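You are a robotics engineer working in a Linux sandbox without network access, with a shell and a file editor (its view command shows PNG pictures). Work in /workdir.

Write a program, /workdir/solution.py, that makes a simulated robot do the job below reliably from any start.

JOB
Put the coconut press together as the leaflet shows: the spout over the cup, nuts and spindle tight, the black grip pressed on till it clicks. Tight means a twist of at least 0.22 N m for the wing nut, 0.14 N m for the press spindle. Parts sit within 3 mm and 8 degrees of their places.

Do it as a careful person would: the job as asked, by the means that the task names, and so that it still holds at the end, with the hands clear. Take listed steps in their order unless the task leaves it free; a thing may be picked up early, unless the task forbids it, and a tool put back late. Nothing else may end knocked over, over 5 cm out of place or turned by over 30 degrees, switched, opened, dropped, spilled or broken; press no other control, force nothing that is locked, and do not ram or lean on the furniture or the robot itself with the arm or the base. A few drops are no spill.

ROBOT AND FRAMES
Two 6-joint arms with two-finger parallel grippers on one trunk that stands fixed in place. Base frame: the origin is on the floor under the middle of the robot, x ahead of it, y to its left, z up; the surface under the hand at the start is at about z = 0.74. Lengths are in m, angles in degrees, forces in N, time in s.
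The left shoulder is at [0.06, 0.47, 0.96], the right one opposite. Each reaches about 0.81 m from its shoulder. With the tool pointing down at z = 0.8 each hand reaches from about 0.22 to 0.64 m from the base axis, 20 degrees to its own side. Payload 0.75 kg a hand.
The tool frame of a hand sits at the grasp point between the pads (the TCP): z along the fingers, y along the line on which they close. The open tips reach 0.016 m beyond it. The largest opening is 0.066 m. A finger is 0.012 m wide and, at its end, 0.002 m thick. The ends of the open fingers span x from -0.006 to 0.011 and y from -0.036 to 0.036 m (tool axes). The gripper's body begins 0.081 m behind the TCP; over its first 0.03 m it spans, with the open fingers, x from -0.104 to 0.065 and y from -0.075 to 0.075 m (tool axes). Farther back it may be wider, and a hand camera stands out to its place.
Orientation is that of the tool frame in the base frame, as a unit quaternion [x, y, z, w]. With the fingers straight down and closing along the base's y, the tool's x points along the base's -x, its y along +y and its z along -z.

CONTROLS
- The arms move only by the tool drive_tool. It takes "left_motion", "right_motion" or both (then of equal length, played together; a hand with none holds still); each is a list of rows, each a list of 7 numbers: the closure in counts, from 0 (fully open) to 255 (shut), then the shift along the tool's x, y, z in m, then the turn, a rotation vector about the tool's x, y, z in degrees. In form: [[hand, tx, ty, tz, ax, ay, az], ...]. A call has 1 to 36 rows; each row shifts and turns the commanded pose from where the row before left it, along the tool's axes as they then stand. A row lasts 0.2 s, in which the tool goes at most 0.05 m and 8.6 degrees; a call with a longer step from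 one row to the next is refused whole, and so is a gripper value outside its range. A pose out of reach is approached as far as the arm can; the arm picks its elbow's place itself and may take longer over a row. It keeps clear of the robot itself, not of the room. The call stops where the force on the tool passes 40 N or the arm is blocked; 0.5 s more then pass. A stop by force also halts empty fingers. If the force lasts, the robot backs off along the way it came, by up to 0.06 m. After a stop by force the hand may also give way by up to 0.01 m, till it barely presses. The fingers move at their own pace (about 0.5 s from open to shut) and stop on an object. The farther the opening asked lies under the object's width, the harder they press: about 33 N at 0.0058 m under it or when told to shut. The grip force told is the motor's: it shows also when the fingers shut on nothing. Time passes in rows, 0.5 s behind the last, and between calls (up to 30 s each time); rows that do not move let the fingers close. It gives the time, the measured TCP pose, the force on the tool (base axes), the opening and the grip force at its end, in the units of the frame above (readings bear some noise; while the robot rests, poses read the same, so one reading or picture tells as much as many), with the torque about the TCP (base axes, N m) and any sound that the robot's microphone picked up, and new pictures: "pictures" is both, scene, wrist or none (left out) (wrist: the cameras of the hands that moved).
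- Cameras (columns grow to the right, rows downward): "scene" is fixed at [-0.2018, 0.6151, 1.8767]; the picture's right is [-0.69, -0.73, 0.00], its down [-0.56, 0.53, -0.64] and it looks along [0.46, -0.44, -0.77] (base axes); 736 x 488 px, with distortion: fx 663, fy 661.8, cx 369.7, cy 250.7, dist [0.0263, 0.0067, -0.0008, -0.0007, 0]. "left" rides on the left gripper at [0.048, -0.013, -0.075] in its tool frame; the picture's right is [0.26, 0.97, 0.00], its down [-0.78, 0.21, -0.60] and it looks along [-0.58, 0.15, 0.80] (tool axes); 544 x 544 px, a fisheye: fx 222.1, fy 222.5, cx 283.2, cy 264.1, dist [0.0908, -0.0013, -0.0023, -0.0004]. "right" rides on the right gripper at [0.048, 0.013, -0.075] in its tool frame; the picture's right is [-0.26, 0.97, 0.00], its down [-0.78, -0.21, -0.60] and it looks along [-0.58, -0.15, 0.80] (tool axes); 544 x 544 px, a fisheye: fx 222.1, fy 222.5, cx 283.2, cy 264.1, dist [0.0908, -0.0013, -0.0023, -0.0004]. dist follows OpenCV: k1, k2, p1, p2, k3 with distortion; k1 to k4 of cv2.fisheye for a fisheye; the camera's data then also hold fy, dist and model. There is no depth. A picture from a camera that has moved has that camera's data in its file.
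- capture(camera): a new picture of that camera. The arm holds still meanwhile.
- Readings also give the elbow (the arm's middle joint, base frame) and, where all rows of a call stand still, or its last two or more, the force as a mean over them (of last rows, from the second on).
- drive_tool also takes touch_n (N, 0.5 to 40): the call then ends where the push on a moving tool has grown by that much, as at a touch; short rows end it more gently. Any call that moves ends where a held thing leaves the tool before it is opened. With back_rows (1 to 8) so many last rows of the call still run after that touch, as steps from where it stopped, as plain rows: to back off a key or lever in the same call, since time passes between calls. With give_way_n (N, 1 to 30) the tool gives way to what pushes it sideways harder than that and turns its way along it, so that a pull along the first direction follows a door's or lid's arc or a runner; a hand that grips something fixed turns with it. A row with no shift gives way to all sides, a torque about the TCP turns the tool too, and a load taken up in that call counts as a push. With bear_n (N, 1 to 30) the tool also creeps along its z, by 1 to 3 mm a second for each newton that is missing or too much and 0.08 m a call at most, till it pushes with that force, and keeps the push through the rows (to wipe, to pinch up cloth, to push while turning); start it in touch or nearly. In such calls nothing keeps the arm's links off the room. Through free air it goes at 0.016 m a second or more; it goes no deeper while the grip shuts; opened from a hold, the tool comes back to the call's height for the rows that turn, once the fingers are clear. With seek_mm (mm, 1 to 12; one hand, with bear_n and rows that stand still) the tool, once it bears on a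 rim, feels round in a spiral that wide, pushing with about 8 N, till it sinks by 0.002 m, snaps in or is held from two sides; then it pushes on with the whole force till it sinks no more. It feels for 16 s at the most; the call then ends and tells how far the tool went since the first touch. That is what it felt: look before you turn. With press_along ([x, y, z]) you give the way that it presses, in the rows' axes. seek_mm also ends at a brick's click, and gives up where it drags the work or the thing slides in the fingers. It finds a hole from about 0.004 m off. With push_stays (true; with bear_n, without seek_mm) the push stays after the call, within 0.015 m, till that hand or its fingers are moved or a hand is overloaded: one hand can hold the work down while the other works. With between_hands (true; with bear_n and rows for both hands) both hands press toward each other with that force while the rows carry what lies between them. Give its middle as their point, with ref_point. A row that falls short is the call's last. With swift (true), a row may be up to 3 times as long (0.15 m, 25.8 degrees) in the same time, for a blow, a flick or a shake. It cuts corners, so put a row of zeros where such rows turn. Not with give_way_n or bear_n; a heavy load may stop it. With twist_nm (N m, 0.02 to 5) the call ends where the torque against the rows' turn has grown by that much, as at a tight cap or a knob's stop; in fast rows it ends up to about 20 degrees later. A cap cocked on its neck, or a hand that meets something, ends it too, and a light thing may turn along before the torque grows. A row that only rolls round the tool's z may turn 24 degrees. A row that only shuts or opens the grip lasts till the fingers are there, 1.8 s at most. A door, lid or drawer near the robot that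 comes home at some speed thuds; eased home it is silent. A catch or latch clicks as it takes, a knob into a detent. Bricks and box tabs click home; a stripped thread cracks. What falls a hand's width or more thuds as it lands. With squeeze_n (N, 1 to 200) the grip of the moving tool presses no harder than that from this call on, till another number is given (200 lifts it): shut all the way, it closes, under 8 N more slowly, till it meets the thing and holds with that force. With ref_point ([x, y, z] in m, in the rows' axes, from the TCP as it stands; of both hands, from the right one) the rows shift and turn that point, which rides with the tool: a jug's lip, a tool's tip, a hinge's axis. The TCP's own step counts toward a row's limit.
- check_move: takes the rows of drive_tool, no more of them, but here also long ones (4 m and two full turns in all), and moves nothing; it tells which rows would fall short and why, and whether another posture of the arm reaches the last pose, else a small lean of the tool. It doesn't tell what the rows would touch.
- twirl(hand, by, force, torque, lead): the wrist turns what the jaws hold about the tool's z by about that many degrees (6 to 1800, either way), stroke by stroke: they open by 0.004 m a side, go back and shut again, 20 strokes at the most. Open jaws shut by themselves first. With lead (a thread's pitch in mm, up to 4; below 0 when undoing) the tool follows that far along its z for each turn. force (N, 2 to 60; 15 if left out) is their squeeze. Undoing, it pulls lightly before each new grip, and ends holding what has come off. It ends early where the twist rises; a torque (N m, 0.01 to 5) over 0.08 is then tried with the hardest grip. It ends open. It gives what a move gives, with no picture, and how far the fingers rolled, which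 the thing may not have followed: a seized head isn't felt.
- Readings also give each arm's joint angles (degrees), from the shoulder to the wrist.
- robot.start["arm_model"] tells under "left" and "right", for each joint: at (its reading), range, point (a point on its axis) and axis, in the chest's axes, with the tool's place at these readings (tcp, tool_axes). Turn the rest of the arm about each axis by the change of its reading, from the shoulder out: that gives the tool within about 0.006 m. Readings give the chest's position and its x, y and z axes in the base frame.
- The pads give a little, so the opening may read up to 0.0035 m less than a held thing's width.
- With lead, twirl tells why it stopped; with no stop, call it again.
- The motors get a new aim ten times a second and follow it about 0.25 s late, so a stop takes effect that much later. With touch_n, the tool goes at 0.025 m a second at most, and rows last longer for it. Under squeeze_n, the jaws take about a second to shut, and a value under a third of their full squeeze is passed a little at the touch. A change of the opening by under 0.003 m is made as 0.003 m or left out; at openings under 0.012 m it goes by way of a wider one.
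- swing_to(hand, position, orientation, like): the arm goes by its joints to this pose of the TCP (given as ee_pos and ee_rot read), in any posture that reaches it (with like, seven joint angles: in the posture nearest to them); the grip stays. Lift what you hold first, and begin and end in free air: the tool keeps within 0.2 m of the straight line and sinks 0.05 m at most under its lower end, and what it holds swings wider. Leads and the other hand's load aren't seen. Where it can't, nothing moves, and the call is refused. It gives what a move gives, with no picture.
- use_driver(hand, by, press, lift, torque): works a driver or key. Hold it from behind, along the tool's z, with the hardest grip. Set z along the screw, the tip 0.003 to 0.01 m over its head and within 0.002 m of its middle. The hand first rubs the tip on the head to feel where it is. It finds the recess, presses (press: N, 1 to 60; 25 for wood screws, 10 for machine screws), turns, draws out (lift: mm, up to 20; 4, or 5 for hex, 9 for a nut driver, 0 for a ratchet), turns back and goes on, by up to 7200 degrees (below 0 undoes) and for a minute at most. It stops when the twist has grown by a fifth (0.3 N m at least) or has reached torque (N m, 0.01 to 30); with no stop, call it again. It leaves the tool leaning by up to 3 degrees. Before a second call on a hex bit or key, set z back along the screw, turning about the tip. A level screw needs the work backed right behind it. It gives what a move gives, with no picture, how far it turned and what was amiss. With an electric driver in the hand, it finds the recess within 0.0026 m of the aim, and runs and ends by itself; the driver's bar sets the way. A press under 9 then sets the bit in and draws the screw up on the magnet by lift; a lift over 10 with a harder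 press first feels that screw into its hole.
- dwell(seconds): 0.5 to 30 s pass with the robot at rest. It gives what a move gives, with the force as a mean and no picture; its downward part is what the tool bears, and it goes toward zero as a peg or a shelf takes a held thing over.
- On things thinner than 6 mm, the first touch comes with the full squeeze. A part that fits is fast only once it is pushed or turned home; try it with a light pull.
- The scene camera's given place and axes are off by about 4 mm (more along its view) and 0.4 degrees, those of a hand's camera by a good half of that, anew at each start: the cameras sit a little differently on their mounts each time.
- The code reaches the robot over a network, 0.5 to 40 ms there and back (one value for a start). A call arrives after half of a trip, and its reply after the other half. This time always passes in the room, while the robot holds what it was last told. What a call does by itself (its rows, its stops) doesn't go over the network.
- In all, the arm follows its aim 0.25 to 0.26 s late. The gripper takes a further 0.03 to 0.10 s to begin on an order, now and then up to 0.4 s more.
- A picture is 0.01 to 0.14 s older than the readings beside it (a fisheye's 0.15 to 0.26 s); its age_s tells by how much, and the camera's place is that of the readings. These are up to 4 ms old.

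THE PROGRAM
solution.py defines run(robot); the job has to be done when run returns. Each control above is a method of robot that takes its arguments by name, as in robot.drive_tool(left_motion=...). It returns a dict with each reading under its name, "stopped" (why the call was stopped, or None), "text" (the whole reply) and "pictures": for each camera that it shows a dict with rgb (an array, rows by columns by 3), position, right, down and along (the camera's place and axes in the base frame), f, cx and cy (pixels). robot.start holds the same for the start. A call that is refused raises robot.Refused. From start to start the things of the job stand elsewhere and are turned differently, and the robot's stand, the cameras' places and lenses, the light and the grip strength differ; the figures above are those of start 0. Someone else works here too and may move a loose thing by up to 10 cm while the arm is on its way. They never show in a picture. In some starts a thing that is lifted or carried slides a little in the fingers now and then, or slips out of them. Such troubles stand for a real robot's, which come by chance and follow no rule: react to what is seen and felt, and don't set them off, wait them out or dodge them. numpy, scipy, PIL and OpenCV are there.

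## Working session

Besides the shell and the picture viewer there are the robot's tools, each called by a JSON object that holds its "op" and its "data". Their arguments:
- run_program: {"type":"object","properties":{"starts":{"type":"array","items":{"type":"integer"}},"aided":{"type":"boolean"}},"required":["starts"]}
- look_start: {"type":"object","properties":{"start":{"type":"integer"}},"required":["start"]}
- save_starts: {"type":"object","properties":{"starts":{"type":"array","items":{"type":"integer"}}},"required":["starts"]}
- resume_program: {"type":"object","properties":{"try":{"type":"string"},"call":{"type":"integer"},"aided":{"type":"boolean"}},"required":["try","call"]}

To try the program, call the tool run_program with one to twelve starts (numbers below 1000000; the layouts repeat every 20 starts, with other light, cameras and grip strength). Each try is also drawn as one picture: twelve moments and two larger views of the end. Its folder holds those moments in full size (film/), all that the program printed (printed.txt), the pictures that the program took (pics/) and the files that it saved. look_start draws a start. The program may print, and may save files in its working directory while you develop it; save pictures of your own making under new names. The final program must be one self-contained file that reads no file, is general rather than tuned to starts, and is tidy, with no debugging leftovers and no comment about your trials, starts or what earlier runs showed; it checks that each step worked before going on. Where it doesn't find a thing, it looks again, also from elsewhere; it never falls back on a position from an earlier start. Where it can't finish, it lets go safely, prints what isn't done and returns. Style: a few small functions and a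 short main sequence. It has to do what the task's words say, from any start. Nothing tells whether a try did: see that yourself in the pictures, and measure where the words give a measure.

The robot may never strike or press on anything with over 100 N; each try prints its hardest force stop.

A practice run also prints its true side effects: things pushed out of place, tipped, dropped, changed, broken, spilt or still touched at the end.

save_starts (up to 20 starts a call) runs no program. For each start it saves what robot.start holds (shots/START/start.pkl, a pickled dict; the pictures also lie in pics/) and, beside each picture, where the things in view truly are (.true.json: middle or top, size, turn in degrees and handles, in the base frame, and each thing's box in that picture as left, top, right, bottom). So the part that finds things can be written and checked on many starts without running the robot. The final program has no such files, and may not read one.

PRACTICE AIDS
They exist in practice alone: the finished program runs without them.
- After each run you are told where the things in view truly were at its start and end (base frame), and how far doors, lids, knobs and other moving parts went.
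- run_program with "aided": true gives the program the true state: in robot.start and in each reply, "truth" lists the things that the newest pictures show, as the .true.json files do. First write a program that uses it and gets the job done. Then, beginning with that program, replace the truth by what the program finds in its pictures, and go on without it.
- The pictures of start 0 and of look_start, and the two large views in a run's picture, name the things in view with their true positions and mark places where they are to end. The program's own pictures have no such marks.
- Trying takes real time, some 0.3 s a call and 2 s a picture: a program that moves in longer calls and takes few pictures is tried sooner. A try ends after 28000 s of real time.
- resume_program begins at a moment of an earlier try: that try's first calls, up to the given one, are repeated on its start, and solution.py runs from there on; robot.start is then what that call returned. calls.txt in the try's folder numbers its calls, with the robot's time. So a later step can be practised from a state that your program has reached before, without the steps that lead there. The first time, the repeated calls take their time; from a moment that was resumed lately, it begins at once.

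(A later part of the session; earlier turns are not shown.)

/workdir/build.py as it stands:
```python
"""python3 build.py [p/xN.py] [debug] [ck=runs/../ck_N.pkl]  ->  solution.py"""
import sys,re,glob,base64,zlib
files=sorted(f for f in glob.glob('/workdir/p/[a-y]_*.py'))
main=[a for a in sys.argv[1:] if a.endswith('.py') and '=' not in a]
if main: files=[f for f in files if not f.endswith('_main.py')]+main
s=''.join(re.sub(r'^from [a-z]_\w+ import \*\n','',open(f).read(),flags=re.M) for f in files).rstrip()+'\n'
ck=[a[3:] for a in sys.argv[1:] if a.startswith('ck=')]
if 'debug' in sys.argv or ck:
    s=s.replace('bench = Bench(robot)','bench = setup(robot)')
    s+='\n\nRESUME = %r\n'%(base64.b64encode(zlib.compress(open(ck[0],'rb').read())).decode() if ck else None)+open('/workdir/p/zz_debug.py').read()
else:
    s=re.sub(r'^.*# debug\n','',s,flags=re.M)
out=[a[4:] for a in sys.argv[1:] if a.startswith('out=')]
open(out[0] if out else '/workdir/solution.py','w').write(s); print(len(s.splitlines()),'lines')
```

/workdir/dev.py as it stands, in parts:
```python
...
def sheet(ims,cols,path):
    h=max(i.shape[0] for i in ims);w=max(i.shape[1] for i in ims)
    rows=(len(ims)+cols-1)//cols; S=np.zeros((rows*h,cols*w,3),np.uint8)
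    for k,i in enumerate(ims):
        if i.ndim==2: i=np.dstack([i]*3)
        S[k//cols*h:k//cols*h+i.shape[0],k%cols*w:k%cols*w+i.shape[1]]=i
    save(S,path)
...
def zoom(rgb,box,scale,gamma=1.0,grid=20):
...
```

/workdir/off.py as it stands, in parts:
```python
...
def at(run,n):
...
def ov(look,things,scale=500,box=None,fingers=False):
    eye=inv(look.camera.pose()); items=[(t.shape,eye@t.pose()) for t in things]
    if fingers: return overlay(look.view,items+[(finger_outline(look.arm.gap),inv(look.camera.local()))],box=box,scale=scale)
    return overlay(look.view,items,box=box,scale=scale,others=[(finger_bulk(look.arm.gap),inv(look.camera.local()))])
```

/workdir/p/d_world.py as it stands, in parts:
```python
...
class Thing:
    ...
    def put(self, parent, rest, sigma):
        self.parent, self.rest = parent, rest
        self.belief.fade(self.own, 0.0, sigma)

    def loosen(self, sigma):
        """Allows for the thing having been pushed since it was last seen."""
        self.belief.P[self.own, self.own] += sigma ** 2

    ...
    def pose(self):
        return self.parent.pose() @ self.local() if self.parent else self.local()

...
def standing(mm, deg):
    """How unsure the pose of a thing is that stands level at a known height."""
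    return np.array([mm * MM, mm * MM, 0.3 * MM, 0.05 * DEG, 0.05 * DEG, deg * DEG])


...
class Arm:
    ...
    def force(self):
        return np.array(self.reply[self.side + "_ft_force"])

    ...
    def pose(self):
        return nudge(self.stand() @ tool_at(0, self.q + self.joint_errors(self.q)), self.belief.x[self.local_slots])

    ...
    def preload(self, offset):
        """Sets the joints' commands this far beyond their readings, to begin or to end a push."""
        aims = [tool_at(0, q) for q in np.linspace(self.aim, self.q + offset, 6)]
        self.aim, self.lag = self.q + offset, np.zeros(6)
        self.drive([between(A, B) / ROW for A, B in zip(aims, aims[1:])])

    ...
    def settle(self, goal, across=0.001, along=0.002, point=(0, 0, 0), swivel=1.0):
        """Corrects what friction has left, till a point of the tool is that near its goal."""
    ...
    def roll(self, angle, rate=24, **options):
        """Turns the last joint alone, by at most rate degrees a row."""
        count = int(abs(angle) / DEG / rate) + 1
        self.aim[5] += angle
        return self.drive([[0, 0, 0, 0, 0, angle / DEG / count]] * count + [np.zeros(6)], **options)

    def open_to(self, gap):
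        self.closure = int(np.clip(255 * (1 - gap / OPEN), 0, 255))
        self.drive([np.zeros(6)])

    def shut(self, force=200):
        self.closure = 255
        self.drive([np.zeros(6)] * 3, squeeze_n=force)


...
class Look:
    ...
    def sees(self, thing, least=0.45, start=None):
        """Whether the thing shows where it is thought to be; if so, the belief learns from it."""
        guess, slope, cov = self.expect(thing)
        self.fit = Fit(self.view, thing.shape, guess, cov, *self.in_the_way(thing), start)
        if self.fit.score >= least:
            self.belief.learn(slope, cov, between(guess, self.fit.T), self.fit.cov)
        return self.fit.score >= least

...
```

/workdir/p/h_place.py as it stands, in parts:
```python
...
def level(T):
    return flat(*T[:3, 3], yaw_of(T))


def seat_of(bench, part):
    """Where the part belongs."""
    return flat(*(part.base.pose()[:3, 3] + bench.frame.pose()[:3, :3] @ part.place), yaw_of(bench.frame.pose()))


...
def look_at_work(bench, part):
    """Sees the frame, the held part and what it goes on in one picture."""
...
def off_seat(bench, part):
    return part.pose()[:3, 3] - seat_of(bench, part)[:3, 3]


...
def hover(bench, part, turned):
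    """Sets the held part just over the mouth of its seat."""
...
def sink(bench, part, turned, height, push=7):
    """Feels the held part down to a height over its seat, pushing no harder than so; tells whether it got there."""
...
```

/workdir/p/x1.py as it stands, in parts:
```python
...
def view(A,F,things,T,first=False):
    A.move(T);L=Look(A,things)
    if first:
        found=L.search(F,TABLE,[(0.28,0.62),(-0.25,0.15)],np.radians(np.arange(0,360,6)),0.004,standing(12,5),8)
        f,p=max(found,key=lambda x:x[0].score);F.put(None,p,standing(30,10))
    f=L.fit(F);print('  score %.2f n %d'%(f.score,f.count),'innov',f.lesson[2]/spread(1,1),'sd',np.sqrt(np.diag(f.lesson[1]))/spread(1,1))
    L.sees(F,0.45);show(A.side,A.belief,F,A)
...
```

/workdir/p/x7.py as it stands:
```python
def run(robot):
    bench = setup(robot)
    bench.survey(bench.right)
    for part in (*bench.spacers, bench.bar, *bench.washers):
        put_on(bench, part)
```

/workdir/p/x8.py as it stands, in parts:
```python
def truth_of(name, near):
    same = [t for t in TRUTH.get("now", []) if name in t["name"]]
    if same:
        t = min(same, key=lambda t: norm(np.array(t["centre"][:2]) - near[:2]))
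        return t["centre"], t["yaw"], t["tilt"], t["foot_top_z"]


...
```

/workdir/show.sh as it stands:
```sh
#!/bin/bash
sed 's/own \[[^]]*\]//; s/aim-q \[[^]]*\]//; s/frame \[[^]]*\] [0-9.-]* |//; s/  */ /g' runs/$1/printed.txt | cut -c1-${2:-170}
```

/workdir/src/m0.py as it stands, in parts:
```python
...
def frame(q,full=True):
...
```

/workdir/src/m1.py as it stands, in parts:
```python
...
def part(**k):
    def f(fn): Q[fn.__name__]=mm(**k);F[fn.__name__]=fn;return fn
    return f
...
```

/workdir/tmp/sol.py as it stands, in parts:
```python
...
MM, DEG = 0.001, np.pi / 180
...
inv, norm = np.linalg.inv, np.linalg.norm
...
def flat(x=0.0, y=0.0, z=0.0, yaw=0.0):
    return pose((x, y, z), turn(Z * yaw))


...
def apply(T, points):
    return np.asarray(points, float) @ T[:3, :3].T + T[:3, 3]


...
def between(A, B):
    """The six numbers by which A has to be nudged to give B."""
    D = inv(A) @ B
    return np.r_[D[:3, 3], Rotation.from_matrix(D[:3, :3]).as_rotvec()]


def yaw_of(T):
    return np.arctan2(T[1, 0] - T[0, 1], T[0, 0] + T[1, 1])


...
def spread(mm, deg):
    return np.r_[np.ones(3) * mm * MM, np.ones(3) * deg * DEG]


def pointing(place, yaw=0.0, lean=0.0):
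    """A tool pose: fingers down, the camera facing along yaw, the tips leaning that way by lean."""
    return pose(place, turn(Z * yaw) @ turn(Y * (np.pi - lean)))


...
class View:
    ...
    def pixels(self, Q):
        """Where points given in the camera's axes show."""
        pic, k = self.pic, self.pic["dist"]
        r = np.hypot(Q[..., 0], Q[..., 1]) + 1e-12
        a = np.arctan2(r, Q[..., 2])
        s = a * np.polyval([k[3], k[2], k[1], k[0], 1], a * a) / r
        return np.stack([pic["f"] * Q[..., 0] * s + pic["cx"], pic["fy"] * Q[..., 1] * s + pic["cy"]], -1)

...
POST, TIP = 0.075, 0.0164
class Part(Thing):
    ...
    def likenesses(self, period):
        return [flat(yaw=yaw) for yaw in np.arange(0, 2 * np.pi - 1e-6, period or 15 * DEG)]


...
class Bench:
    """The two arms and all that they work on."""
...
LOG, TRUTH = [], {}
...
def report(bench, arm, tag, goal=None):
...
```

```bash
cd /workdir; for r in 016_start0 016_start3; do ./show.sh $r 150 | grep -E "PART|hover|entered|down|left at|stopp|block|False|heard"; done; python3 - <<'E'
from off import *
ims=[]
for run,n in (('016_start0',452),('016_start0',458),('016_start3',473),('016_start3',484)):
    b,look=at(run,n); nut=b.nuts[0]; look.sees(b.frame,.3); look.sees(nut,.3)
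    ims.append(ov(look,[nut],scale=600))
    eye=inv(look.camera.pose()); uv=look.view.pixels(apply(eye,nut.pose()[:3,3])).astype(int)
    ims.append(zoom(look.view.pic['rgb'],(uv[0]-75,uv[1]-75,uv[0]+75,uv[1]+45),4,grid=0))
sheet(ims,2,'tmp/a.png')
E
```

```text
 #20 drive_tool: stopped in row 4 (right hand): the arm was blocked; the commanded pose is now the measured one 
PART cup
 hover [-0.05 0.1 7.87] tilt 0.1
 entered [-0.09 0. -0.12] tilt 0.4
 left at [-0.01 -0.3 -1. ] tilt 0.5
PART strainer
 hover [ 0.43 0.12 17.11] tilt 0.3
 #110 sees cup False 0.40/0.36 moved [0. 0. 0.] | err [-1.4 -5.2 -0.4] tilt 0.6 true 0
 entered [-0.69 1.55 7.97] tilt 0.5
 left at [-0.93 0.01 0.3 ] tilt 0.4
PART drip pan
 hover [0.48 0.3 9.15] tilt 0.2
 entered [-0.34 -0.07 -0.52] tilt 0.4
 left at [-0.46 -0.1 -0.66] tilt 0.1
PART basket
 hover [ 0.24 0.64 19.75] tilt 0.3
 entered [-0.79 1.62 8.6 ] tilt 0.7
 left at [-0.49 -0.56 1.05] tilt 0.1
PART plunger
 hover [ 0.57 0.06 24.53] tilt 0.1
 entered [-0.33 0.72 9.11] tilt 1.4
 left at [ 0.13 -0.24 0.3 ] tilt 1.5
 spot spacer [ 479.59 -237.56] 0.75 False
 spot washer [ 411.35 -295.17] 0.89 False
 spot wing nut [ 337.43 -319.71] 0.75 False
PART spacer
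 hover [-0.01 0.55 72.84] tilt 0.3
 entered [ 0.36 0.18 61.11] tilt 0.3
 left at [-0.36 0. -0.96] tilt 0.5
PART spacer
 hover [-0.07 0.06 71.43] tilt 0.2
 entered [ 0. -0.67 57.3 ] tilt 0.6
 left at [ 0.55 -0.61 1.11] tilt 1.6
PART cross bar
 hover [ 0.04 0.53 31.55] tilt 0.1
 entered [-0.49 0.8 21.53] tilt 0.3
 left at [ 1.01 -0.15 -0.32] tilt 0.3
PART washer
 hover [-0. 0.45 18.35] tilt 0.6
 entered [-0.28 -1.16 7.73] tilt 0.9
 left at [ 0.9 -0.35 -2.21] tilt 1.9
PART washer
 hover [ 0.37 -0.24 17.13] tilt 0.2
 entered [-0.37 -0.39 6.49] tilt 1.1
 left at [-0.56 0.09 -0.54] tilt 0.9
 #436 sees wing nut False 0.00/1.00 moved [0. 0. 0.] | err [-73.2 18.2 -0. ] tilt 0.0 true 0
 spot wing nut [ 334.25 -247.97] 0.74 False
 #458 sees wing nut False 0.44/1.00 moved [0. 0. 0.] | err [-1.7 -5.7 2. ] tilt 0.3 true 2
PART cup
 hover [-0.32 -0.37 8.54] tilt 0.4
 entered [ 0.32 -0.27 -0.84] tilt 0.4
 left at [ 0.29 -0.07 -0.99] tilt 0.7
PART strainer
 #113 sees cup False 0.38/0.33 moved [0. 0. 0.] | err [ 1.3 -4. -0.8] tilt 0.5 true 0
 hover [-0.48 0.28 15.96] tilt 0.4
 #127 sees cup False 0.44/0.30 moved [0. 0. 0.] | err [ 1.2 -4.1 -0.7] tilt 0.5 true 0
 entered [-0.53 0.19 6.62] tilt 0.5
 left at [ 0.24 -0.58 0.34] tilt 0.5
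PART drip pan
 hover [0.4 0.24 8.69] tilt 0.2
 entered [ 0.05 -0.62 -0.67] tilt 0.5
 left at [ 0.05 -0.47 -0.34] tilt 0.0
PART basket
 #197 sees drip pan False 0.37/0.13 moved [0. 0. 0.] | err [ 0.9 -15.6 -0.3] tilt 0.1 true 0
 #199 sees basket False 0.41/0.60 moved [0. 0. 0.] | err [ 1.2 -4.1 0.3] tilt 0.2 true 0
 #201 sees basket False 0.40/0.60 moved [0. 0. 0.] | err [ 1. -3.2 0.2] tilt 0.2 true 0
 hover [-0.49 1.73 19.41] tilt 0.5
 #219 sees basket False 0.40/0.60 moved [0. 0. 0.] | err [ 0.3 -3. 0.3] tilt 0.5 true 1
 entered [-0.57 0.61 9.53] tilt 0.6
 #224 sees basket False 0.41/0.60 moved [0. 0. 0.] | err [ 0.9 -2.8 -0.1] tilt 0.4 true 0
 left at [ 0.22 -0.34 0.98] tilt 0.2
PART plunger
 hover [ 0.33 -0.32 26.55] tilt 0.1
 entered [0.17 1.26 9.42] tilt 0.5
 left at [-0.49 0.92 0.31] tilt 0.8
 spot spacer [ 500.02 -183.04] 0.78 False
 spot washer [ 429.94 -238.41] 0.88 False
 spot wing nut [ 355.34 -260.79] 0.80 False
PART spacer
 hover [-0.24 -1.18 68.24] tilt 0.3
 entered [ 0.18 -0.17 60.25] tilt 0.9
 #325 sees spacer False 0.44/0.85 moved [0. 0. 0.] | err [ 2. -5.2 -0.1] tilt 0.0 true 0
 left at [0. 0. 0.] tilt 0.0
PART spacer
 hover [-0.22 0.35 70.73] tilt 0.2
 entered [-0.06 -0.18 59.63] tilt 0.8
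 #358 sees spacer False 0.35/0.72 moved [0. 0. 0.] | err [ 1.8 -5.2 0.8] tilt 0.9 true 1
 #361 sees spacer False 0.44/0.86 moved [0. 0. 0.] | err [ 0.5 -4.3 -0. ] tilt 0.0 true 0
 left at [-0. 0. 0.] tilt 0.0
PART cross bar
 hover [-0.15 -0.34 30.61] tilt 0.3
 entered [-0.16 -0.47 22.49] tilt 0.5
 left at [ 0.58 0.31 -0.51] tilt 0.6
PART washer
 hover [ 0.5 -0. 18.83] tilt 0.2
 entered [-0.56 0.43 8.28] tilt 0.4
 left at [-0.33 0.27 -0.38] tilt 1.6
PART washer
 hover [ 0.33 0.04 16.93] tilt 0.2
 entered [-0.5 -0.58 8.53] tilt 2.5
 #465 sees washer False 0.34/0.89 moved [0. 0. 0.] | err [ 0.9 -3.3 0.3] tilt 0.0 true 0
 left at [-0. 0. 0.] tilt 0.0
     #452 sees frame True 0.84/0.06 moved [-0.43 -0.58  0.25] own [-8.26  2.13  1.15 -0.17  0.07 -0.61] | err [-2.4 -5.   1.1] tilt 0.2 true 0
     #452 sees wing nut True 0.45/1.00 moved [ 0.62 -0.77  0.94] own [-0.79 -0.6   0.93 -1.13  2.2  -1.5 ] | err [-4.2 -3.7  1.2] tilt 3.0 true 0
     #458 sees frame True 0.70/0.35 moved [-0.07 -0.36 -0.02] own [-8.51  0.99  0.56 -0.12  0.03 -0.45] | err [-1.7 -4.1  0.6] tilt 0.1 true 0
     #458 sees wing nut True 0.43/1.00 moved [ 0.16 -0.01 -0.08] own [-0.42  0.09  1.45 -1.95  0.88 -0.71] | err [-1.5 -5.6  2. ] tilt 0.2 true 2
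     #473 sees frame True 0.58/0.21 moved [ 0.55 -1.24  0.06] own [-0.56  2.96  0.53  0.    0.25 -1.18] | err [ 2.3 -6.   0.5] tilt 0.3 true 0
     #473 sees wing nut True 0.60/1.00 moved [0.65 0.42 0.04] own [-1.61  0.03 -0.02  0.02  0.    0.16] | err [-0.7 -4.4 -0. ] tilt 0.0 true 0
     #484 sees frame True 0.72/0.36 moved [ 0.23 -0.19  0.1 ] own [-0.58  0.94  0.33  0.02  0.13 -1.09] | err [ 2.4 -4.   0.3] tilt 0.1 true 0
     #484 sees wing nut True 0.47/1.00 moved [-0.01  0.03 -0.09] own [ 0.28 -1.    1.01 -0.72 -1.41  0.3 ] | err [ 2.3 -5.4  1.1] tilt 0.0 true 1
```

View /workdir/tmp/a.png

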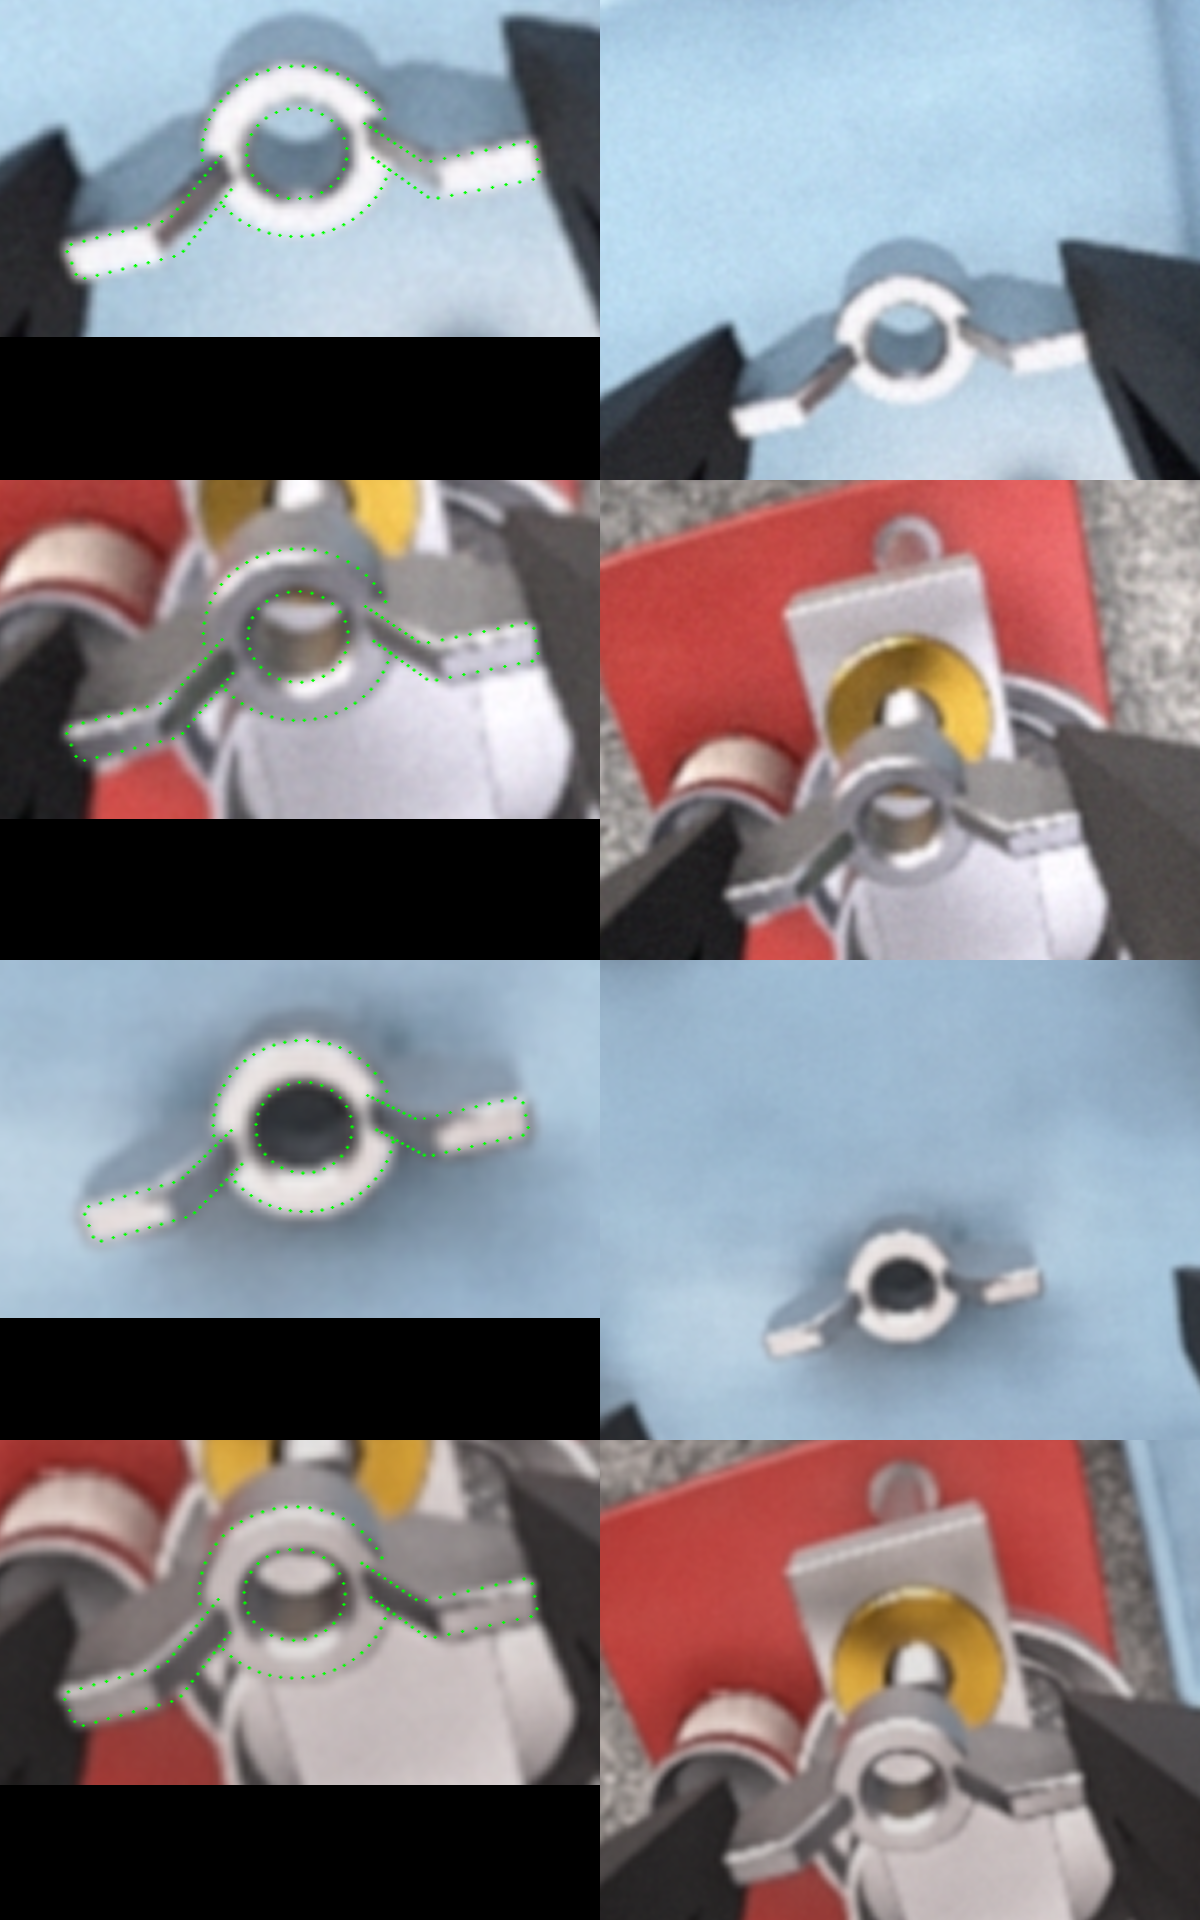

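```bash
cd /workdir; cat > p/x9.py <<'E'
def truth_of(name, near):
    same = [t for t in TRUTH.get("now", []) if name in t["name"]]
    if same:
        t = min(same, key=lambda t: norm(np.array(t["centre"][:2]) - near[:2]))
        return t["centre"], t["yaw"], t["tilt"], t["foot_top_z"]


def run(robot):
    bench = Bench(robot)
    nut, arm = bench.nuts[0], bench.right
    turned = flat(yaw=yaw_of(nut.pose()) - yaw_of(bench.frame.pose()))
    def tell(tag):
        look_at_work(bench, nut) if nut.parent is arm else bench.look(arm)
        report(bench, arm, tag); print("      j5 %.1f" % (arm.q[5] / DEG), "off", off_seat(bench, nut) * 1e3, "TRUE", truth_of("nut", nut.pose()[:3, 3]))
    hover(bench, nut, turned)
    sink(bench, nut, turned, 0, 4)
    tell("touch")
    for k in range(8):
        arm.roll(-60 * DEG - arm.q[5] if k == 0 else 60 * DEG if k < 4 else 180 * DEG, 12, twist_nm=0.15)
        tell("rolled")
        if k >= 3:
            arm.open_to(0.052)
            tell("opened")
            arm.roll(-180 * DEG)
            tell("back")
            arm.shut(15)
            tell("shut")
E
python3 build.py p/x9.py ck=runs/016_start3/ck_484.pkl
```

```text
1481 lines
```

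{"op": "resume_program", "data": {"try": "016_start3", "call": 484, "aided": true}}

```text
start 3: the program ran to its end; ended at 954 s after 63 calls; force stops 0; side effects: press nut1 is still touched; picture: runs/017_start3/film.png
truly, at the start (base frame, m): press frame middle [0.46, 0.016, 0.842], turned -172.0 degrees; milk cup middle [0.343, 0.263, 0.764], turned -95.0 degrees; milk strainer middle [0.364, 0.376, 0.755], turned -95.0 degrees; drip pan middle [0.531, 0.362, 0.757], turned -95.0 degrees; press basket middle [0.547, 0.236, 0.778], turned -95.0 degrees; plunger middle [0.446, 0.25, 0.762], turned -95.0 degrees; post spacer middle [0.501, -0.178, 0.763], turned -89.0 degrees; post spacer middle [0.502, -0.233, 0.763], turned -89.0 degrees; cross bar middle [0.577, -0.262, 0.75], turned -89.0 degrees; thick washer middle [0.431, -0.179, 0.757], turned -89.0 degrees; thick washer middle [0.432, -0.234, 0.757], turned -89.0 degrees; wing nut middle [0.356, -0.186, 0.754], turned -89.0 degrees; wing nut middle [0.357, -0.257, 0.754], turned -89.0 degrees; press spindle middle [0.503, -0.323, 0.776], turned -89.0 degrees; star grip middle [0.408, -0.335, 0.757], turned -89.0 degrees; fittings tray middle [0.467, -0.264, 0.755], turned -89.0 degrees
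truly, at the end (base frame, m): press frame middle [0.335, -0.026, 0.842], turned 176.0 degrees; milk cup middle [0.339, 0.026, 0.773], turned 79.0 degrees; milk strainer middle [0.34, 0.026, 0.792], turned 49.0 degrees; drip pan middle [0.334, -0.044, 0.819], turned 176.0 degrees; press basket middle [0.333, -0.057, 0.85], turned -84.0 degrees; plunger middle [0.332, -0.056, 0.882], turned 80.0 degrees; post spacer middle [0.408, -0.061, 0.895], turned 176.0 degrees; post spacer middle [0.258, -0.051, 0.895], turned -49.0 degrees; cross bar middle [0.333, -0.056, 0.922], turned -4.0 degrees; thick washer middle [0.258, -0.051, 0.931], turned 86.0 degrees; thick washer middle [0.407, -0.061, 0.931], turned 176.0 degrees; wing nut middle [0.355, -0.186, 0.754], turned -89.0 degrees; wing nut middle [0.408, -0.061, 0.948], turned 21.0 degrees; press spindle middle [0.502, -0.324, 0.776], turned -89.0 degrees; star grip middle [0.407, -0.335, 0.757], turned -89.0 degrees; fittings tray middle [0.466, -0.264, 0.755], turned -89.0 degrees
2 -3.56  3.68  4.18] | err [ 1.1 -6.6  0.3] tilt 8.5 true 0
#539 shut: frame [335.59 -29.52] 176.0 | tcp [406.62 -58.01 958.32] gap 39.2 F [2.4 2.1 0.5] T [0.02 0.01 0.05] aim-q [ 0.23 -0.54  0.78  0.08 -0.25  0.22]
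      j5 -60.0 off [-0.39 -1.81  4.91] TRUE ([0.407, -0.06, 0.949], -159.0, 0, [0.938, 0.96])
     #541 sees frame True 0.65/0.39 moved [ 0.16 -0.55 -0.  ] own [-0.99  3.02  0.52 -0.03 -0.07 -2.14] | err [ 0.8 -4.1  0.5] tilt 0.1 true 0
     #541 sees wing nut False 0.37/1.00 moved [0. 0. 0.] own [-0.3  -6.94  8.82 -3.56  3.68  4.18] | err [ 0.  -2.5  0.7] tilt 1.7 true 0
#541 rolled: frame [335.75 -30.07] 175.8 | tcp [410.73 -69.98 958.13] gap 39.2 F [ -8.6 -15.2  -0.2] T [-0.01 -0.09  0.1 ] aim-q [ 1.17 -0.63  0.82  0.52 -1.82  1.06]
      j5 119.1 off [-1.58  2.15  4.27] TRUE ([0.407, -0.061, 0.948], 22.0, 0, [0.937, 0.959])
     #543 sees frame True 0.65/0.43 moved [ 0.07 -0.18 -0.04] own [-1.06  3.2   0.48 -0.02 -0.08 -2.29] | err [ 0.8 -4.2  0.5] tilt 0.1 true 0
     #543 sees wing nut False 0.12/1.00 moved [0. 0. 0.] own [-0.3  -6.94  8.82 -3.56  3.68  4.18] | err [-6.8 10.3  0.7] tilt 2.2 true 0
#543 opened: frame [335.82 -30.25] 175.6 | tcp [403.6  -57.52 958.07] gap 52.2 F [-0.6  0.3  0.6] T [-0.05  0.03  0.01] aim-q [-0.25 -0.71  1.03  0.44 -0.61 -0.08]
      j5 120.3 off [-8.42 15.3   4.3 ] TRUE ([0.407, -0.061, 0.948], 22.0, 0, [0.937, 0.959])
     #545 sees frame True 0.78/0.25 moved [ 0.3   0.25 -0.04] own [-1.35  2.94  0.44 -0.03 -0.11 -2.13] | err [ 1.1 -4.   0.4] tilt 0.1 true 0
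     #545 sees wing nut True 0.47/1.00 moved [ 2.29 -2.63  0.16] own [  0.91 -10.21   9.    -3.77   3.96   4.76] | err [ 1.4 -6.6  1. ] tilt 8.9 true 0
#545 back: frame [336.12 -29.99] 175.8 | tcp [404.63 -56.44 957.81] gap 52.2 F [2.3 1.6 1.3] T [-0.07  0.   -0.03] aim-q [ 0.   -0.65  0.89 -0.03 -0.36  0.13]
      j5 -59.9 off [-0.67 -2.07  4.7 ] TRUE ([0.407, -0.061, 0.948], 22.0, 0, [0.937, 0.959])
     #547 sees frame True 0.75/0.26 moved [ 0.35 -0.76  0.08] own [-1.73  3.68  0.52  0.03 -0.05 -2.33] | err [ 1.5 -4.8  0.5] tilt 0.1 true 0
     #547 sees wing nut True 0.48/1.00 moved [-1.51 -0.06  0.02] own [-0.52 -9.74  8.93 -4.    4.24  4.53] | err [ 0.4 -7.7  1.5] tilt 9.3 true 0
#547 shut: frame [336.47 -30.75] 175.6 | tcp [406.13 -57.35 958.25] gap 39.2 F [-1.9 -3.  -0.2] T [ 0.1  -0.06 -0.04] aim-q [ 0.1  -0.74  1.13  0.2  -0.5   0.15]
      j5 -59.9 off [-0.65 -2.29  5.  ] TRUE ([0.408, -0.061, 0.948], 21.0, 0, [0.937, 0.959])
calls 547 cpu 5
```

```bash
cd /workdir; ./show.sh 017_start3 170 | grep -v "sees frame"
```

```text
 #485 sees wing nut True 0.49/1.00 moved [ 0.07 0.05 -0.12] | err [ 2.7 -5.1 1. ] tilt 1.3 true 1
 #487 sees wing nut True 0.51/1.00 moved [ 0.07 -0.04 0. ] | err [ 2. -5. 1.] tilt 0.2 true 2
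 hover [ 0.47 -0.29 13.65] tilt 0.2
 sink [ 0.47 -0.29 13.65] [-1.2 -1.1 -1.4]
 sink [-0.53 -0.3 10.67] [3.2 3.3 0.8]
 sink [-1.61 1.32 12.06] [-2.1 -2.6 0. ]
 sink [-1.47 1.26 10.96] [-3.6 -4. -0.3]
 sink [-1.37 1.26 11.03] [3.7 4.1 4. ]
 sink [-1.37 1.11 11.01] [3.7 4.7 3.7]
 sink [ 1.4 -1.99 9.93] [2.6 3.3 1. ]
 sink [ 0.6 -0.63 8.21] [0.7 1.1 1. ]
 sink [ 0.73 -1.04 7.44] [-2.4 -4.3 1.9]
 sink [ 0.89 -0.94 7.45] [2.8 2.4 4.4]
 sink [ 0.85 -0.94 7.47] [ 0.4 -0.2 1.4]
 sink [ 0.98 -0.79 7.27] [-6.1 -7.1 6.1]
 #501 sees wing nut True 0.49/1.00 moved [ 0.07 -0.09 -0.45] | err [ 2.1 -5.5 0.5] tilt 0.6 true 0
#501 touch: tcp [407.47 -61.77 969.18] gap 39.0 F [-5. -8.1 7.7] T [ 0.11 -0.04 -0.02] 
 j5 -126.3 off [ 0.55 -0.54 6.84] TRUE ([0.407, -0.057, 0.951], -93.0, 0, [0.94, 0.962])
 #503 sees wing nut True 0.46/1.00 moved [ 0.33 -0.04 0.85] | err [ 1.2 -7.1 0.6] tilt 3.5 true 0
#503 rolled: tcp [407.73 -60.93 968.29] gap 39.2 F [-3.5 -5. 5. ] T [ 0.08 -0.16 0.03] 
 j5 -60.0 off [ 0.29 -1.45 6.92] TRUE ([0.407, -0.057, 0.951], -160.0, 0, [0.94, 0.962])
 #505 sees wing nut False 0.43/1.00 moved [0. 0. 0.] | err [-0.2 -6.9 -0. ] tilt 5.4 true 0
#505 rolled: tcp [409.2 -60.66 967.6 ] gap 38.8 F [-2.5 -5.7 4.1] T [0.13 0.01 0.02] 
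 j5 -0.3 off [-0.69 -1.61 6.46] TRUE ([0.407, -0.057, 0.951], 141.0, 0, [0.94, 0.962])
 #507 sees wing nut True 0.48/1.00 moved [1.77 0.39 0.88] | err [ 1.1 -5.8 -0.4] tilt 2.8 true 0
#507 rolled: tcp [410.09 -62.21 966.36] gap 39.0 F [-1.6 -5.7 3.4] T [ 0.34 -0.14 0.02] 
 j5 59.7 off [ 0.19 -0.23 6.33] TRUE ([0.407, -0.057, 0.951], 81.0, 0, [0.94, 0.962])
 #509 sees wing nut False 0.40/1.00 moved [0. 0. 0.] | err [ 1.2 -6.2 0.2] tilt 3.9 true 0
#509 rolled: tcp [409.49 -63.33 966. ] gap 39.2 F [ 0.2 -2.1 10.5] T [-0.05 -0.13 0.09] 
 j5 119.5 off [-0.35 -1.07 5.85] TRUE ([0.407, -0.057, 0.95], 21.0, 0, [0.939, 0.961])
 #511 sees wing nut False 0.16/1.00 moved [0. 0. 0.] | err [-4. -2.3 -2.9] tilt 4.3 true 0
#511 opened: tcp [404.4 -59.33 962.92] gap 52.0 F [-1.6 -2.4 0.2] T [-0.04 -0.01 0.02] 
 j5 120.1 off [-5.22 3.3 2.77] TRUE ([0.407, -0.057, 0.95], 21.0, 0, [0.939, 0.961])
 #513 sees wing nut False 0.23/1.00 moved [0. 0. 0.] | err [-3.7 -2.8 -5.1] tilt 2.7 true 0
#513 back: tcp [404.27 -57.77 960.64] gap 52.0 F [-0.4 0.3 -1. ] T [ 0. 0.06 -0.01] 
 j5 -59.5 off [-4.86 2.25 0.58] TRUE ([0.407, -0.057, 0.95], 21.0, 0, [0.939, 0.961])
 #515 sees wing nut False 0.41/1.00 moved [0. 0. 0.] | err [-1.1 -3. -5.1] tilt 2.5 true 0
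#515 shut: tcp [406.83 -57.96 960.65] gap 39.2 F [1. 0.4 0.4] T [ 0.11 -0.17 0.04] 
 j5 -60.0 off [-2.37 2.52 0.41] TRUE ([0.407, -0.057, 0.95], 19.0, 0, [0.939, 0.961])
 #517 sees wing nut False 0.37/1.00 moved [0. 0. 0.] | err [ 1.3 -8.3 -6.1] tilt 4.8 true 0
#517 rolled: tcp [409.8 -65.12 959.68] gap 39.2 F [-0.1 -2.7 8.1] T [-0.08 0.08 0.1 ] 
 j5 119.7 off [-0.2 -3.24 -0.61] TRUE ([0.407, -0.057, 0.95], -159.0, 0, [0.939, 0.961])
 #519 sees wing nut False 0.17/1.00 moved [0. 0. 0.] | err [-3.9 -2.9 -6.2] tilt 4.6 true 0
#519 opened: tcp [404.6 -59.79 959.55] gap 52.2 F [-1.6 -1.4 -0.3] T [-0.05 0.01 0.01] 
 j5 120.2 off [-5.15 2.52 -0.66] TRUE ([0.407, -0.057, 0.95], -159.0, 0, [0.939, 0.961])
 #521 sees wing nut True 0.46/1.00 moved [ 4.83 -4.45 7.84] | err [ 1.2 -6.9 0.5] tilt 6.7 true 0
#521 back: tcp [404.54 -57.23 958.35] gap 52.2 F [0.1 1.1 0.6] T [-0.06 0.06 0.02] 
 j5 -59.7 off [-0.25 -1.48 5.88] TRUE ([0.407, -0.057, 0.95], -159.0, 0, [0.939, 0.961])
 #523 sees wing nut False 0.42/1.00 moved [0. 0. 0.] | err [ 3.8 -6.9 0.5] tilt 6.4 true 0
#523 shut: tcp [407.02 -58.32 958.34] gap 39.2 F [0.4 0.3 0.4] T [-0.04 0.09 0.03] 
 j5 -60.0 off [ 2.34 -1.85 5.76] TRUE ([0.407, -0.058, 0.95], -160.0, 0, [0.939, 0.961])
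 #525 sees wing nut False 0.25/1.00 moved [0. 0. 0.] | err [-2.7 -3.4 0.8] tilt 3.2 true 0
#525 rolled: tcp [409.89 -66.29 957.73] gap 39.2 F [-3.6 -6.4 1.1] T [-0.07 0.04 0.06] 
 j5 119.6 off [-4.26 1.64 5.3 ] TRUE ([0.407, -0.058, 0.949], 22.0, 0, [0.938, 0.96])
 #527 sees wing nut False 0.14/1.00 moved [0. 0. 0.] | err [-7.9 4.3 0.4] tilt 3.2 true 0
#527 opened: tcp [404.68 -58.76 957.32] gap 52.2 F [1.8 2.7 0.4] T [-0.09 0.05 0.03] 
 j5 120.2 off [-9.52 9.72 4.93] TRUE ([0.407, -0.058, 0.949], 22.0, 0, [0.938, 0.96])
 #529 sees wing nut False 0.44/1.00 moved [0. 0. 0.] | err [ 0.5 -6.6 0.8] tilt 7.0 true 0
#529 back: tcp [403.9 -57.87 957.66] gap 52.2 F [-2. -1.7 -1.3] T [ 0.01 -0.03 -0.02] 
 j5 -59.7 off [-1.04 -1.45 5.25] TRUE ([0.407, -0.058, 0.949], 22.0, 0, [0.938, 0.96])
 #531 sees wing nut False 0.43/1.00 moved [0. 0. 0.] | err [ 3.6 -7. 0.8] tilt 6.5 true 0
#531 shut: tcp [406.86 -58.38 957.72] gap 39.2 F [3.9 3.1 0.3] T [-0.03 0.07 -0.01] 
 j5 -59.8 off [ 2.44 -1.56 5.04] TRUE ([0.407, -0.058, 0.949], 20.0, 0, [0.938, 0.96])
 #533 sees wing nut False 0.40/1.00 moved [0. 0. 0.] | err [-2.6 -4.1 0.2] tilt 3.3 true 0
#533 rolled: tcp [410.09 -67.89 957.18] gap 39.2 F [-3.5 -8.1 -0.3] T [-0.01 0.01 0.05] 
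 j5 119.7 off [-4.25 1.36 4.76] TRUE ([0.407, -0.059, 0.949], -158.0, 0, [0.938, 0.96])
 #535 sees wing nut False 0.14/1.00 moved [0. 0. 0.] | err [-8.6 3.7 0.6] tilt 3.4 true 0
#535 opened: tcp [404.12 -60.23 957.54] gap 52.2 F [0.6 0.9 0.5] T [-0.07 0.05 0. ] 
 j5 119.8 off [-10.99 7.88 5.2 ] TRUE ([0.407, -0.059, 0.949], -158.0, 0, [0.938, 0.96])
 #537 sees wing nut True 0.46/1.00 moved [-0.1 -1.68 -0.76] | err [ 1.2 -7.3 0.7] tilt 8.3 true 0
#537 back: tcp [404.65 -58. 958.32] gap 52.2 F [-0.3 -0.3 -0.3] T [-0.1 0.06 0.02] 
 j5 -59.5 off [-0.58 -2.34 5.28] TRUE ([0.407, -0.059, 0.949], -158.0, 0, [0.938, 0.96])
 #539 sees wing nut True 0.45/1.00 moved [-2.13 -0.3 -0.33] | err [ 1.1 -6.6 0.3] tilt 8.5 true 0
#539 shut: tcp [406.62 -58.01 958.32] gap 39.2 F [2.4 2.1 0.5] T [0.02 0.01 0.05] 
 j5 -60.0 off [-0.39 -1.81 4.91] TRUE ([0.407, -0.06, 0.949], -159.0, 0, [0.938, 0.96])
 #541 sees wing nut False 0.37/1.00 moved [0. 0. 0.] | err [ 0. -2.5 0.7] tilt 1.7 true 0
#541 rolled: tcp [410.73 -69.98 958.13] gap 39.2 F [ -8.6 -15.2 -0.2] T [-0.01 -0.09 0.1 ] 
 j5 119.1 off [-1.58 2.15 4.27] TRUE ([0.407, -0.061, 0.948], 22.0, 0, [0.937, 0.959])
 #543 sees wing nut False 0.12/1.00 moved [0. 0. 0.] | err [-6.8 10.3 0.7] tilt 2.2 true 0
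#543 opened: tcp [403.6 -57.52 958.07] gap 52.2 F [-0.6 0.3 0.6] T [-0.05 0.03 0.01] 
 j5 120.3 off [-8.42 15.3 4.3 ] TRUE ([0.407, -0.061, 0.948], 22.0, 0, [0.937, 0.959])
 #545 sees wing nut True 0.47/1.00 moved [ 2.29 -2.63 0.16] | err [ 1.4 -6.6 1. ] tilt 8.9 true 0
#545 back: tcp [404.63 -56.44 957.81] gap 52.2 F [2.3 1.6 1.3] T [-0.07 0. -0.03] 
 j5 -59.9 off [-0.67 -2.07 4.7 ] TRUE ([0.407, -0.061, 0.948], 22.0, 0, [0.937, 0.959])
 #547 sees wing nut True 0.48/1.00 moved [-1.51 -0.06 0.02] | err [ 0.4 -7.7 1.5] tilt 9.3 true 0
#547 shut: tcp [406.13 -57.35 958.25] gap 39.2 F [-1.9 -3. -0.2] T [ 0.1 -0.06 -0.04] 
 j5 -59.9 off [-0.65 -2.29 5. ] TRUE ([0.408, -0.061, 0.948], 21.0, 0, [0.937, 0.959])
calls 547 cpu 5
```

```bash
cd /workdir; cat > p/x9.py <<'E'
def truth_of(name, near):
    same = [t for t in TRUTH.get("now", []) if name in t["name"]]
    if same:
        t = min(same, key=lambda t: norm(np.array(t["centre"][:2]) - near[:2]))
        return t["centre"], t["yaw"], t["tilt"], t["foot_top_z"]


def on_axis(bench, part, height, yaw):
    seat = seat_of(bench, part)
    part.put(bench.frame, inv(bench.frame.pose()) @ flat(*seat[:2, 3], seat[2, 3] + height, yaw), np.r_[spread(0.2, 0.2)[[0, 1]], 0.6 * MM, spread(0, 0.2)[3:5], 3 * DEG])


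def run(robot):
    bench = Bench(robot)
    nut, arm = bench.nuts[0], bench.right
    turned = flat(yaw=yaw_of(nut.pose()) - yaw_of(bench.frame.pose()))
    def tell(tag):
        report(bench, arm, tag); print("      j5 %.1f lag %.2f" % (arm.q[5] / DEG, (arm.aim - arm.q)[5] / DEG), "off", off_seat(bench, nut) * 1e3, "TRUE", truth_of("nut", nut.pose()[:3, 3]))
    hover(bench, nut, turned)
    sink(bench, nut, turned, 0, 4)
    grip = pointing((0, 0, 0.012 + TIP), -90 * DEG)
    for k in range(20):
        height = off_seat(bench, nut)[2]
        if height > 0.0012:
            arm.roll(90 * DEG - arm.q[5], 12, twist_nm=0.15)
        else:
            done = False
            while arm.q[5] < 88 * DEG:
                arm.roll(min(5 * DEG, 90 * DEG - arm.q[5]), 3)
                tz = arm.reply["right_wrist_torque"][2]
                print("   j5 %.1f lag %.2f Tz %.2f gap %.1f" % (arm.q[5] / DEG, (arm.aim - arm.q)[5] / DEG, tz, arm.gap * 1e3), arm.force())
                if tz > 1.2 or arm.gap < 0.03 or arm.reply["stopped"]:
                    bench.look(arm); tell("end"); arm.preload(np.zeros(6)); arm.open_to(0.052); bench.look(arm); tell("end")
                    return
        tell("rolled")
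        on_axis(bench, nut, height - 0.0006, yaw_of(arm.pose() @ inv(grip)))
        arm.open_to(0.052)
        arm.roll(-180 * DEG)
        look = bench.look(arm)
        bench.frame.loosen(standing(1, 0.3))
        look.sees(bench.frame, 0.35)
        look.sees(nut, 0.3)
        goal = min((level(nut.pose()) @ T @ grip for T in nut.likenesses(nut.period)), key=lambda T: norm(between(arm.pose(), T)[3:]))
        arm.settle(goal, 0.0006, 0.0015, (0, 0, 0.008))
        tell("back")
        arm.shut(20)
        tell("shut")
E
python3 build.py p/x9.py ck=runs/016_start3/ck_484.pkl
```

```text
1501 lines
```

{"op": "resume_program", "data": {"try": "016_start3", "call": 484, "aided": true}}

```text
start 3: the program ran to its end; ended at 1149 s after 201 calls; force stops 0; side effects: none; picture: runs/018_start3/film.png
truly, at the start (base frame, m): press frame middle [0.46, 0.016, 0.842], turned -172.0 degrees; milk cup middle [0.343, 0.263, 0.764], turned -95.0 degrees; milk strainer middle [0.364, 0.376, 0.755], turned -95.0 degrees; drip pan middle [0.531, 0.362, 0.757], turned -95.0 degrees; press basket middle [0.547, 0.236, 0.778], turned -95.0 degrees; plunger middle [0.446, 0.25, 0.762], turned -95.0 degrees; post spacer middle [0.501, -0.178, 0.763], turned -89.0 degrees; post spacer middle [0.502, -0.233, 0.763], turned -89.0 degrees; cross bar middle [0.577, -0.262, 0.75], turned -89.0 degrees; thick washer middle [0.431, -0.179, 0.757], turned -89.0 degrees; thick washer middle [0.432, -0.234, 0.757], turned -89.0 degrees; wing nut middle [0.356, -0.186, 0.754], turned -89.0 degrees; wing nut middle [0.357, -0.257, 0.754], turned -89.0 degrees; press spindle middle [0.503, -0.323, 0.776], turned -89.0 degrees; star grip middle [0.408, -0.335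, 0.757], turned -89.0 degrees; fittings tray middle [0.467, -0.264, 0.755], turned -89.0 degrees
truly, at the end (base frame, m): press frame middle [0.339, -0.024, 0.842], turned -180.0 degrees; milk cup middle [0.339, 0.028, 0.773], turned 83.0 degrees; milk strainer middle [0.34, 0.028, 0.792], turned 54.0 degrees; drip pan middle [0.339, -0.042, 0.819], turned -179.0 degrees; press basket middle [0.34, -0.056, 0.85], turned -79.0 degrees; plunger middle [0.339, -0.055, 0.882], turned 84.0 degrees; post spacer middle [0.415, -0.054, 0.895], turned -179.0 degrees; post spacer middle [0.265, -0.055, 0.895], turned -45.0 degrees; cross bar middle [0.34, -0.054, 0.922], turned 1.0 degrees; thick washer middle [0.265, -0.056, 0.931], turned 91.0 degrees; thick washer middle [0.414, -0.053, 0.931], turned -180.0 degrees; wing nut middle [0.355, -0.186, 0.754], turned -89.0 degrees; wing nut middle [0.415, -0.053, 0.944], turned -101.0 degrees; press spindle middle [0.502, -0.324, 0.776], turned -89.0 degrees; star grip middle [0.407, -0.335, 0.757], turned -89.0 degrees; fittings tray middle [0.466, -0.264, 0.755], turned -89.0 degrees
g 0.32 Tz 0.06 gap 39.2 [1.3 1.8 1.2]
   j5 27.7 lag 0.34 Tz 0.04 gap 39.2 [ 0.2  0.2 -0.4]
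   j5 32.5 lag 0.60 Tz 0.02 gap 39.2 [-0.8 -1.1 -0.8]
   j5 37.5 lag 0.62 Tz 0.09 gap 39.2 [ 2.7  2.9 -1.3]
   j5 42.4 lag 0.65 Tz 0.07 gap 39.2 [ -2.   -3.3 -10.5]
   j5 47.5 lag 0.58 Tz 0.07 gap 39.2 [-1.5 -2.6 -7.6]
   j5 52.3 lag 0.78 Tz 0.10 gap 39.2 [ -2.5  -1.8 -10.2]
   j5 57.1 lag 0.97 Tz 0.11 gap 39.2 [-3.3 -3.8 -9.2]
   j5 61.7 lag 1.39 Tz 0.18 gap 39.2 [ 2.4  2.3 -2.5]
   j5 66.8 lag 1.29 Tz 0.21 gap 39.2 [ 1.8  0.9 -3.1]
   j5 71.5 lag 1.61 Tz 0.22 gap 39.2 [ 2.9  2.5 -3.4]
   j5 76.6 lag 1.45 Tz 0.14 gap 38.8 [ 1.5  1.3 -3.6]
   j5 82.6 lag 0.50 Tz 0.09 gap 38.2 [ 2.4  2.1 -1. ]
   j5 87.3 lag 0.82 Tz 0.08 gap 37.6 [ 0.7 -0.1 -4.2]
   j5 90.6 lag 0.24 Tz 0.04 gap 37.0 [ 0.8  0.5 -3.5]
#674 rolled: frame [336.1  -28.88] 176.9 | tcp [410.75 -64.32 966.22] gap 37.0 F [ 0.8  0.5 -3.5] T [ 0.07 -0.07  0.04] aim-q [ 0.26 -0.93  0.14  0.15 -0.23  0.24]
      j5 90.6 lag 0.24 off [ 0.16 -0.04  0.22] TRUE ([0.407, -0.058, 0.944], -108.0, 0, [0.933, 0.955])
     #677 sees frame True 0.77/0.33 moved [ 0.64  0.36 -0.15] own [-1.91  1.44  0.5  -0.15  0.17 -1.13] | err [ 2.7 -4.5  0.5] tilt 0.2 true 0
     #677 sees wing nut True 0.36/1.00 moved [ 0.22 -0.17  0.1 ] own [ 0.01 -0.11  0.04  0.04  0.01 -2.12] | err [ 1.6 -5.3  0.4] tilt 0.0 true 0
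#679 back: frame [336.8  -28.57] 176.8 | tcp [409.79 -63.07 962.35] gap 52.0 F [ 0.7  1.2 -0.9] T [-0.06  0.02 -0.01] aim-q [ 0.13 -1.22  0.53  0.11 -0.44 -0.01]
      j5 -86.9 lag -0.01 off [ 0.09 -0.06 -0.34] TRUE ([0.408, -0.058, 0.944], -106.0, 0, [0.933, 0.955])
#680 shut: frame [336.8  -28.57] 176.8 | tcp [408.97 -67.98 964.26] gap 11.4 F [-7.4 -9.5 -0.1] T [ 0.04 -0.03 -0.13] aim-q [ 0.38 -0.93  0.37  0.19 -1.5  -0.55]
      j5 -86.3 lag -0.55 off [ 0.09 -0.06 -0.34] TRUE ([0.415, -0.053, 0.944], -101.0, 0, [0.933, 0.955])
   j5 -81.7 lag -0.23 Tz -0.06 gap 11.0 [-2.4 -5.9  1.8]
#682 end: frame [336.8  -28.57] 176.8 | tcp [409.67 -67.86 964.05] gap 11.0 F [-2.6 -4.7  1.7] T [-0.12  0.09 -0.05] aim-q [ 0.43 -0.97  0.41  0.19 -1.38 -0.38]
      j5 -81.5 lag -0.38 off [ 0.09 -0.06 -0.34] TRUE ([0.415, -0.053, 0.944], -101.0, 0, [0.933, 0.955])
#685 end: frame [336.8  -28.57] 176.8 | tcp [410.46 -67.55 964.46] gap 52.4 F [ 0.6  0.9 -0.8] T [-0.09  0.03  0.01] aim-q [ 0.03 -0.35  0.7   0.03 -0.46 -0.24]
      j5 -81.3 lag -0.24 off [ 0.09 -0.06 -0.34] TRUE ([0.415, -0.053, 0.944], -101.0, 0, [0.933, 0.955])
calls 685 cpu 3
```

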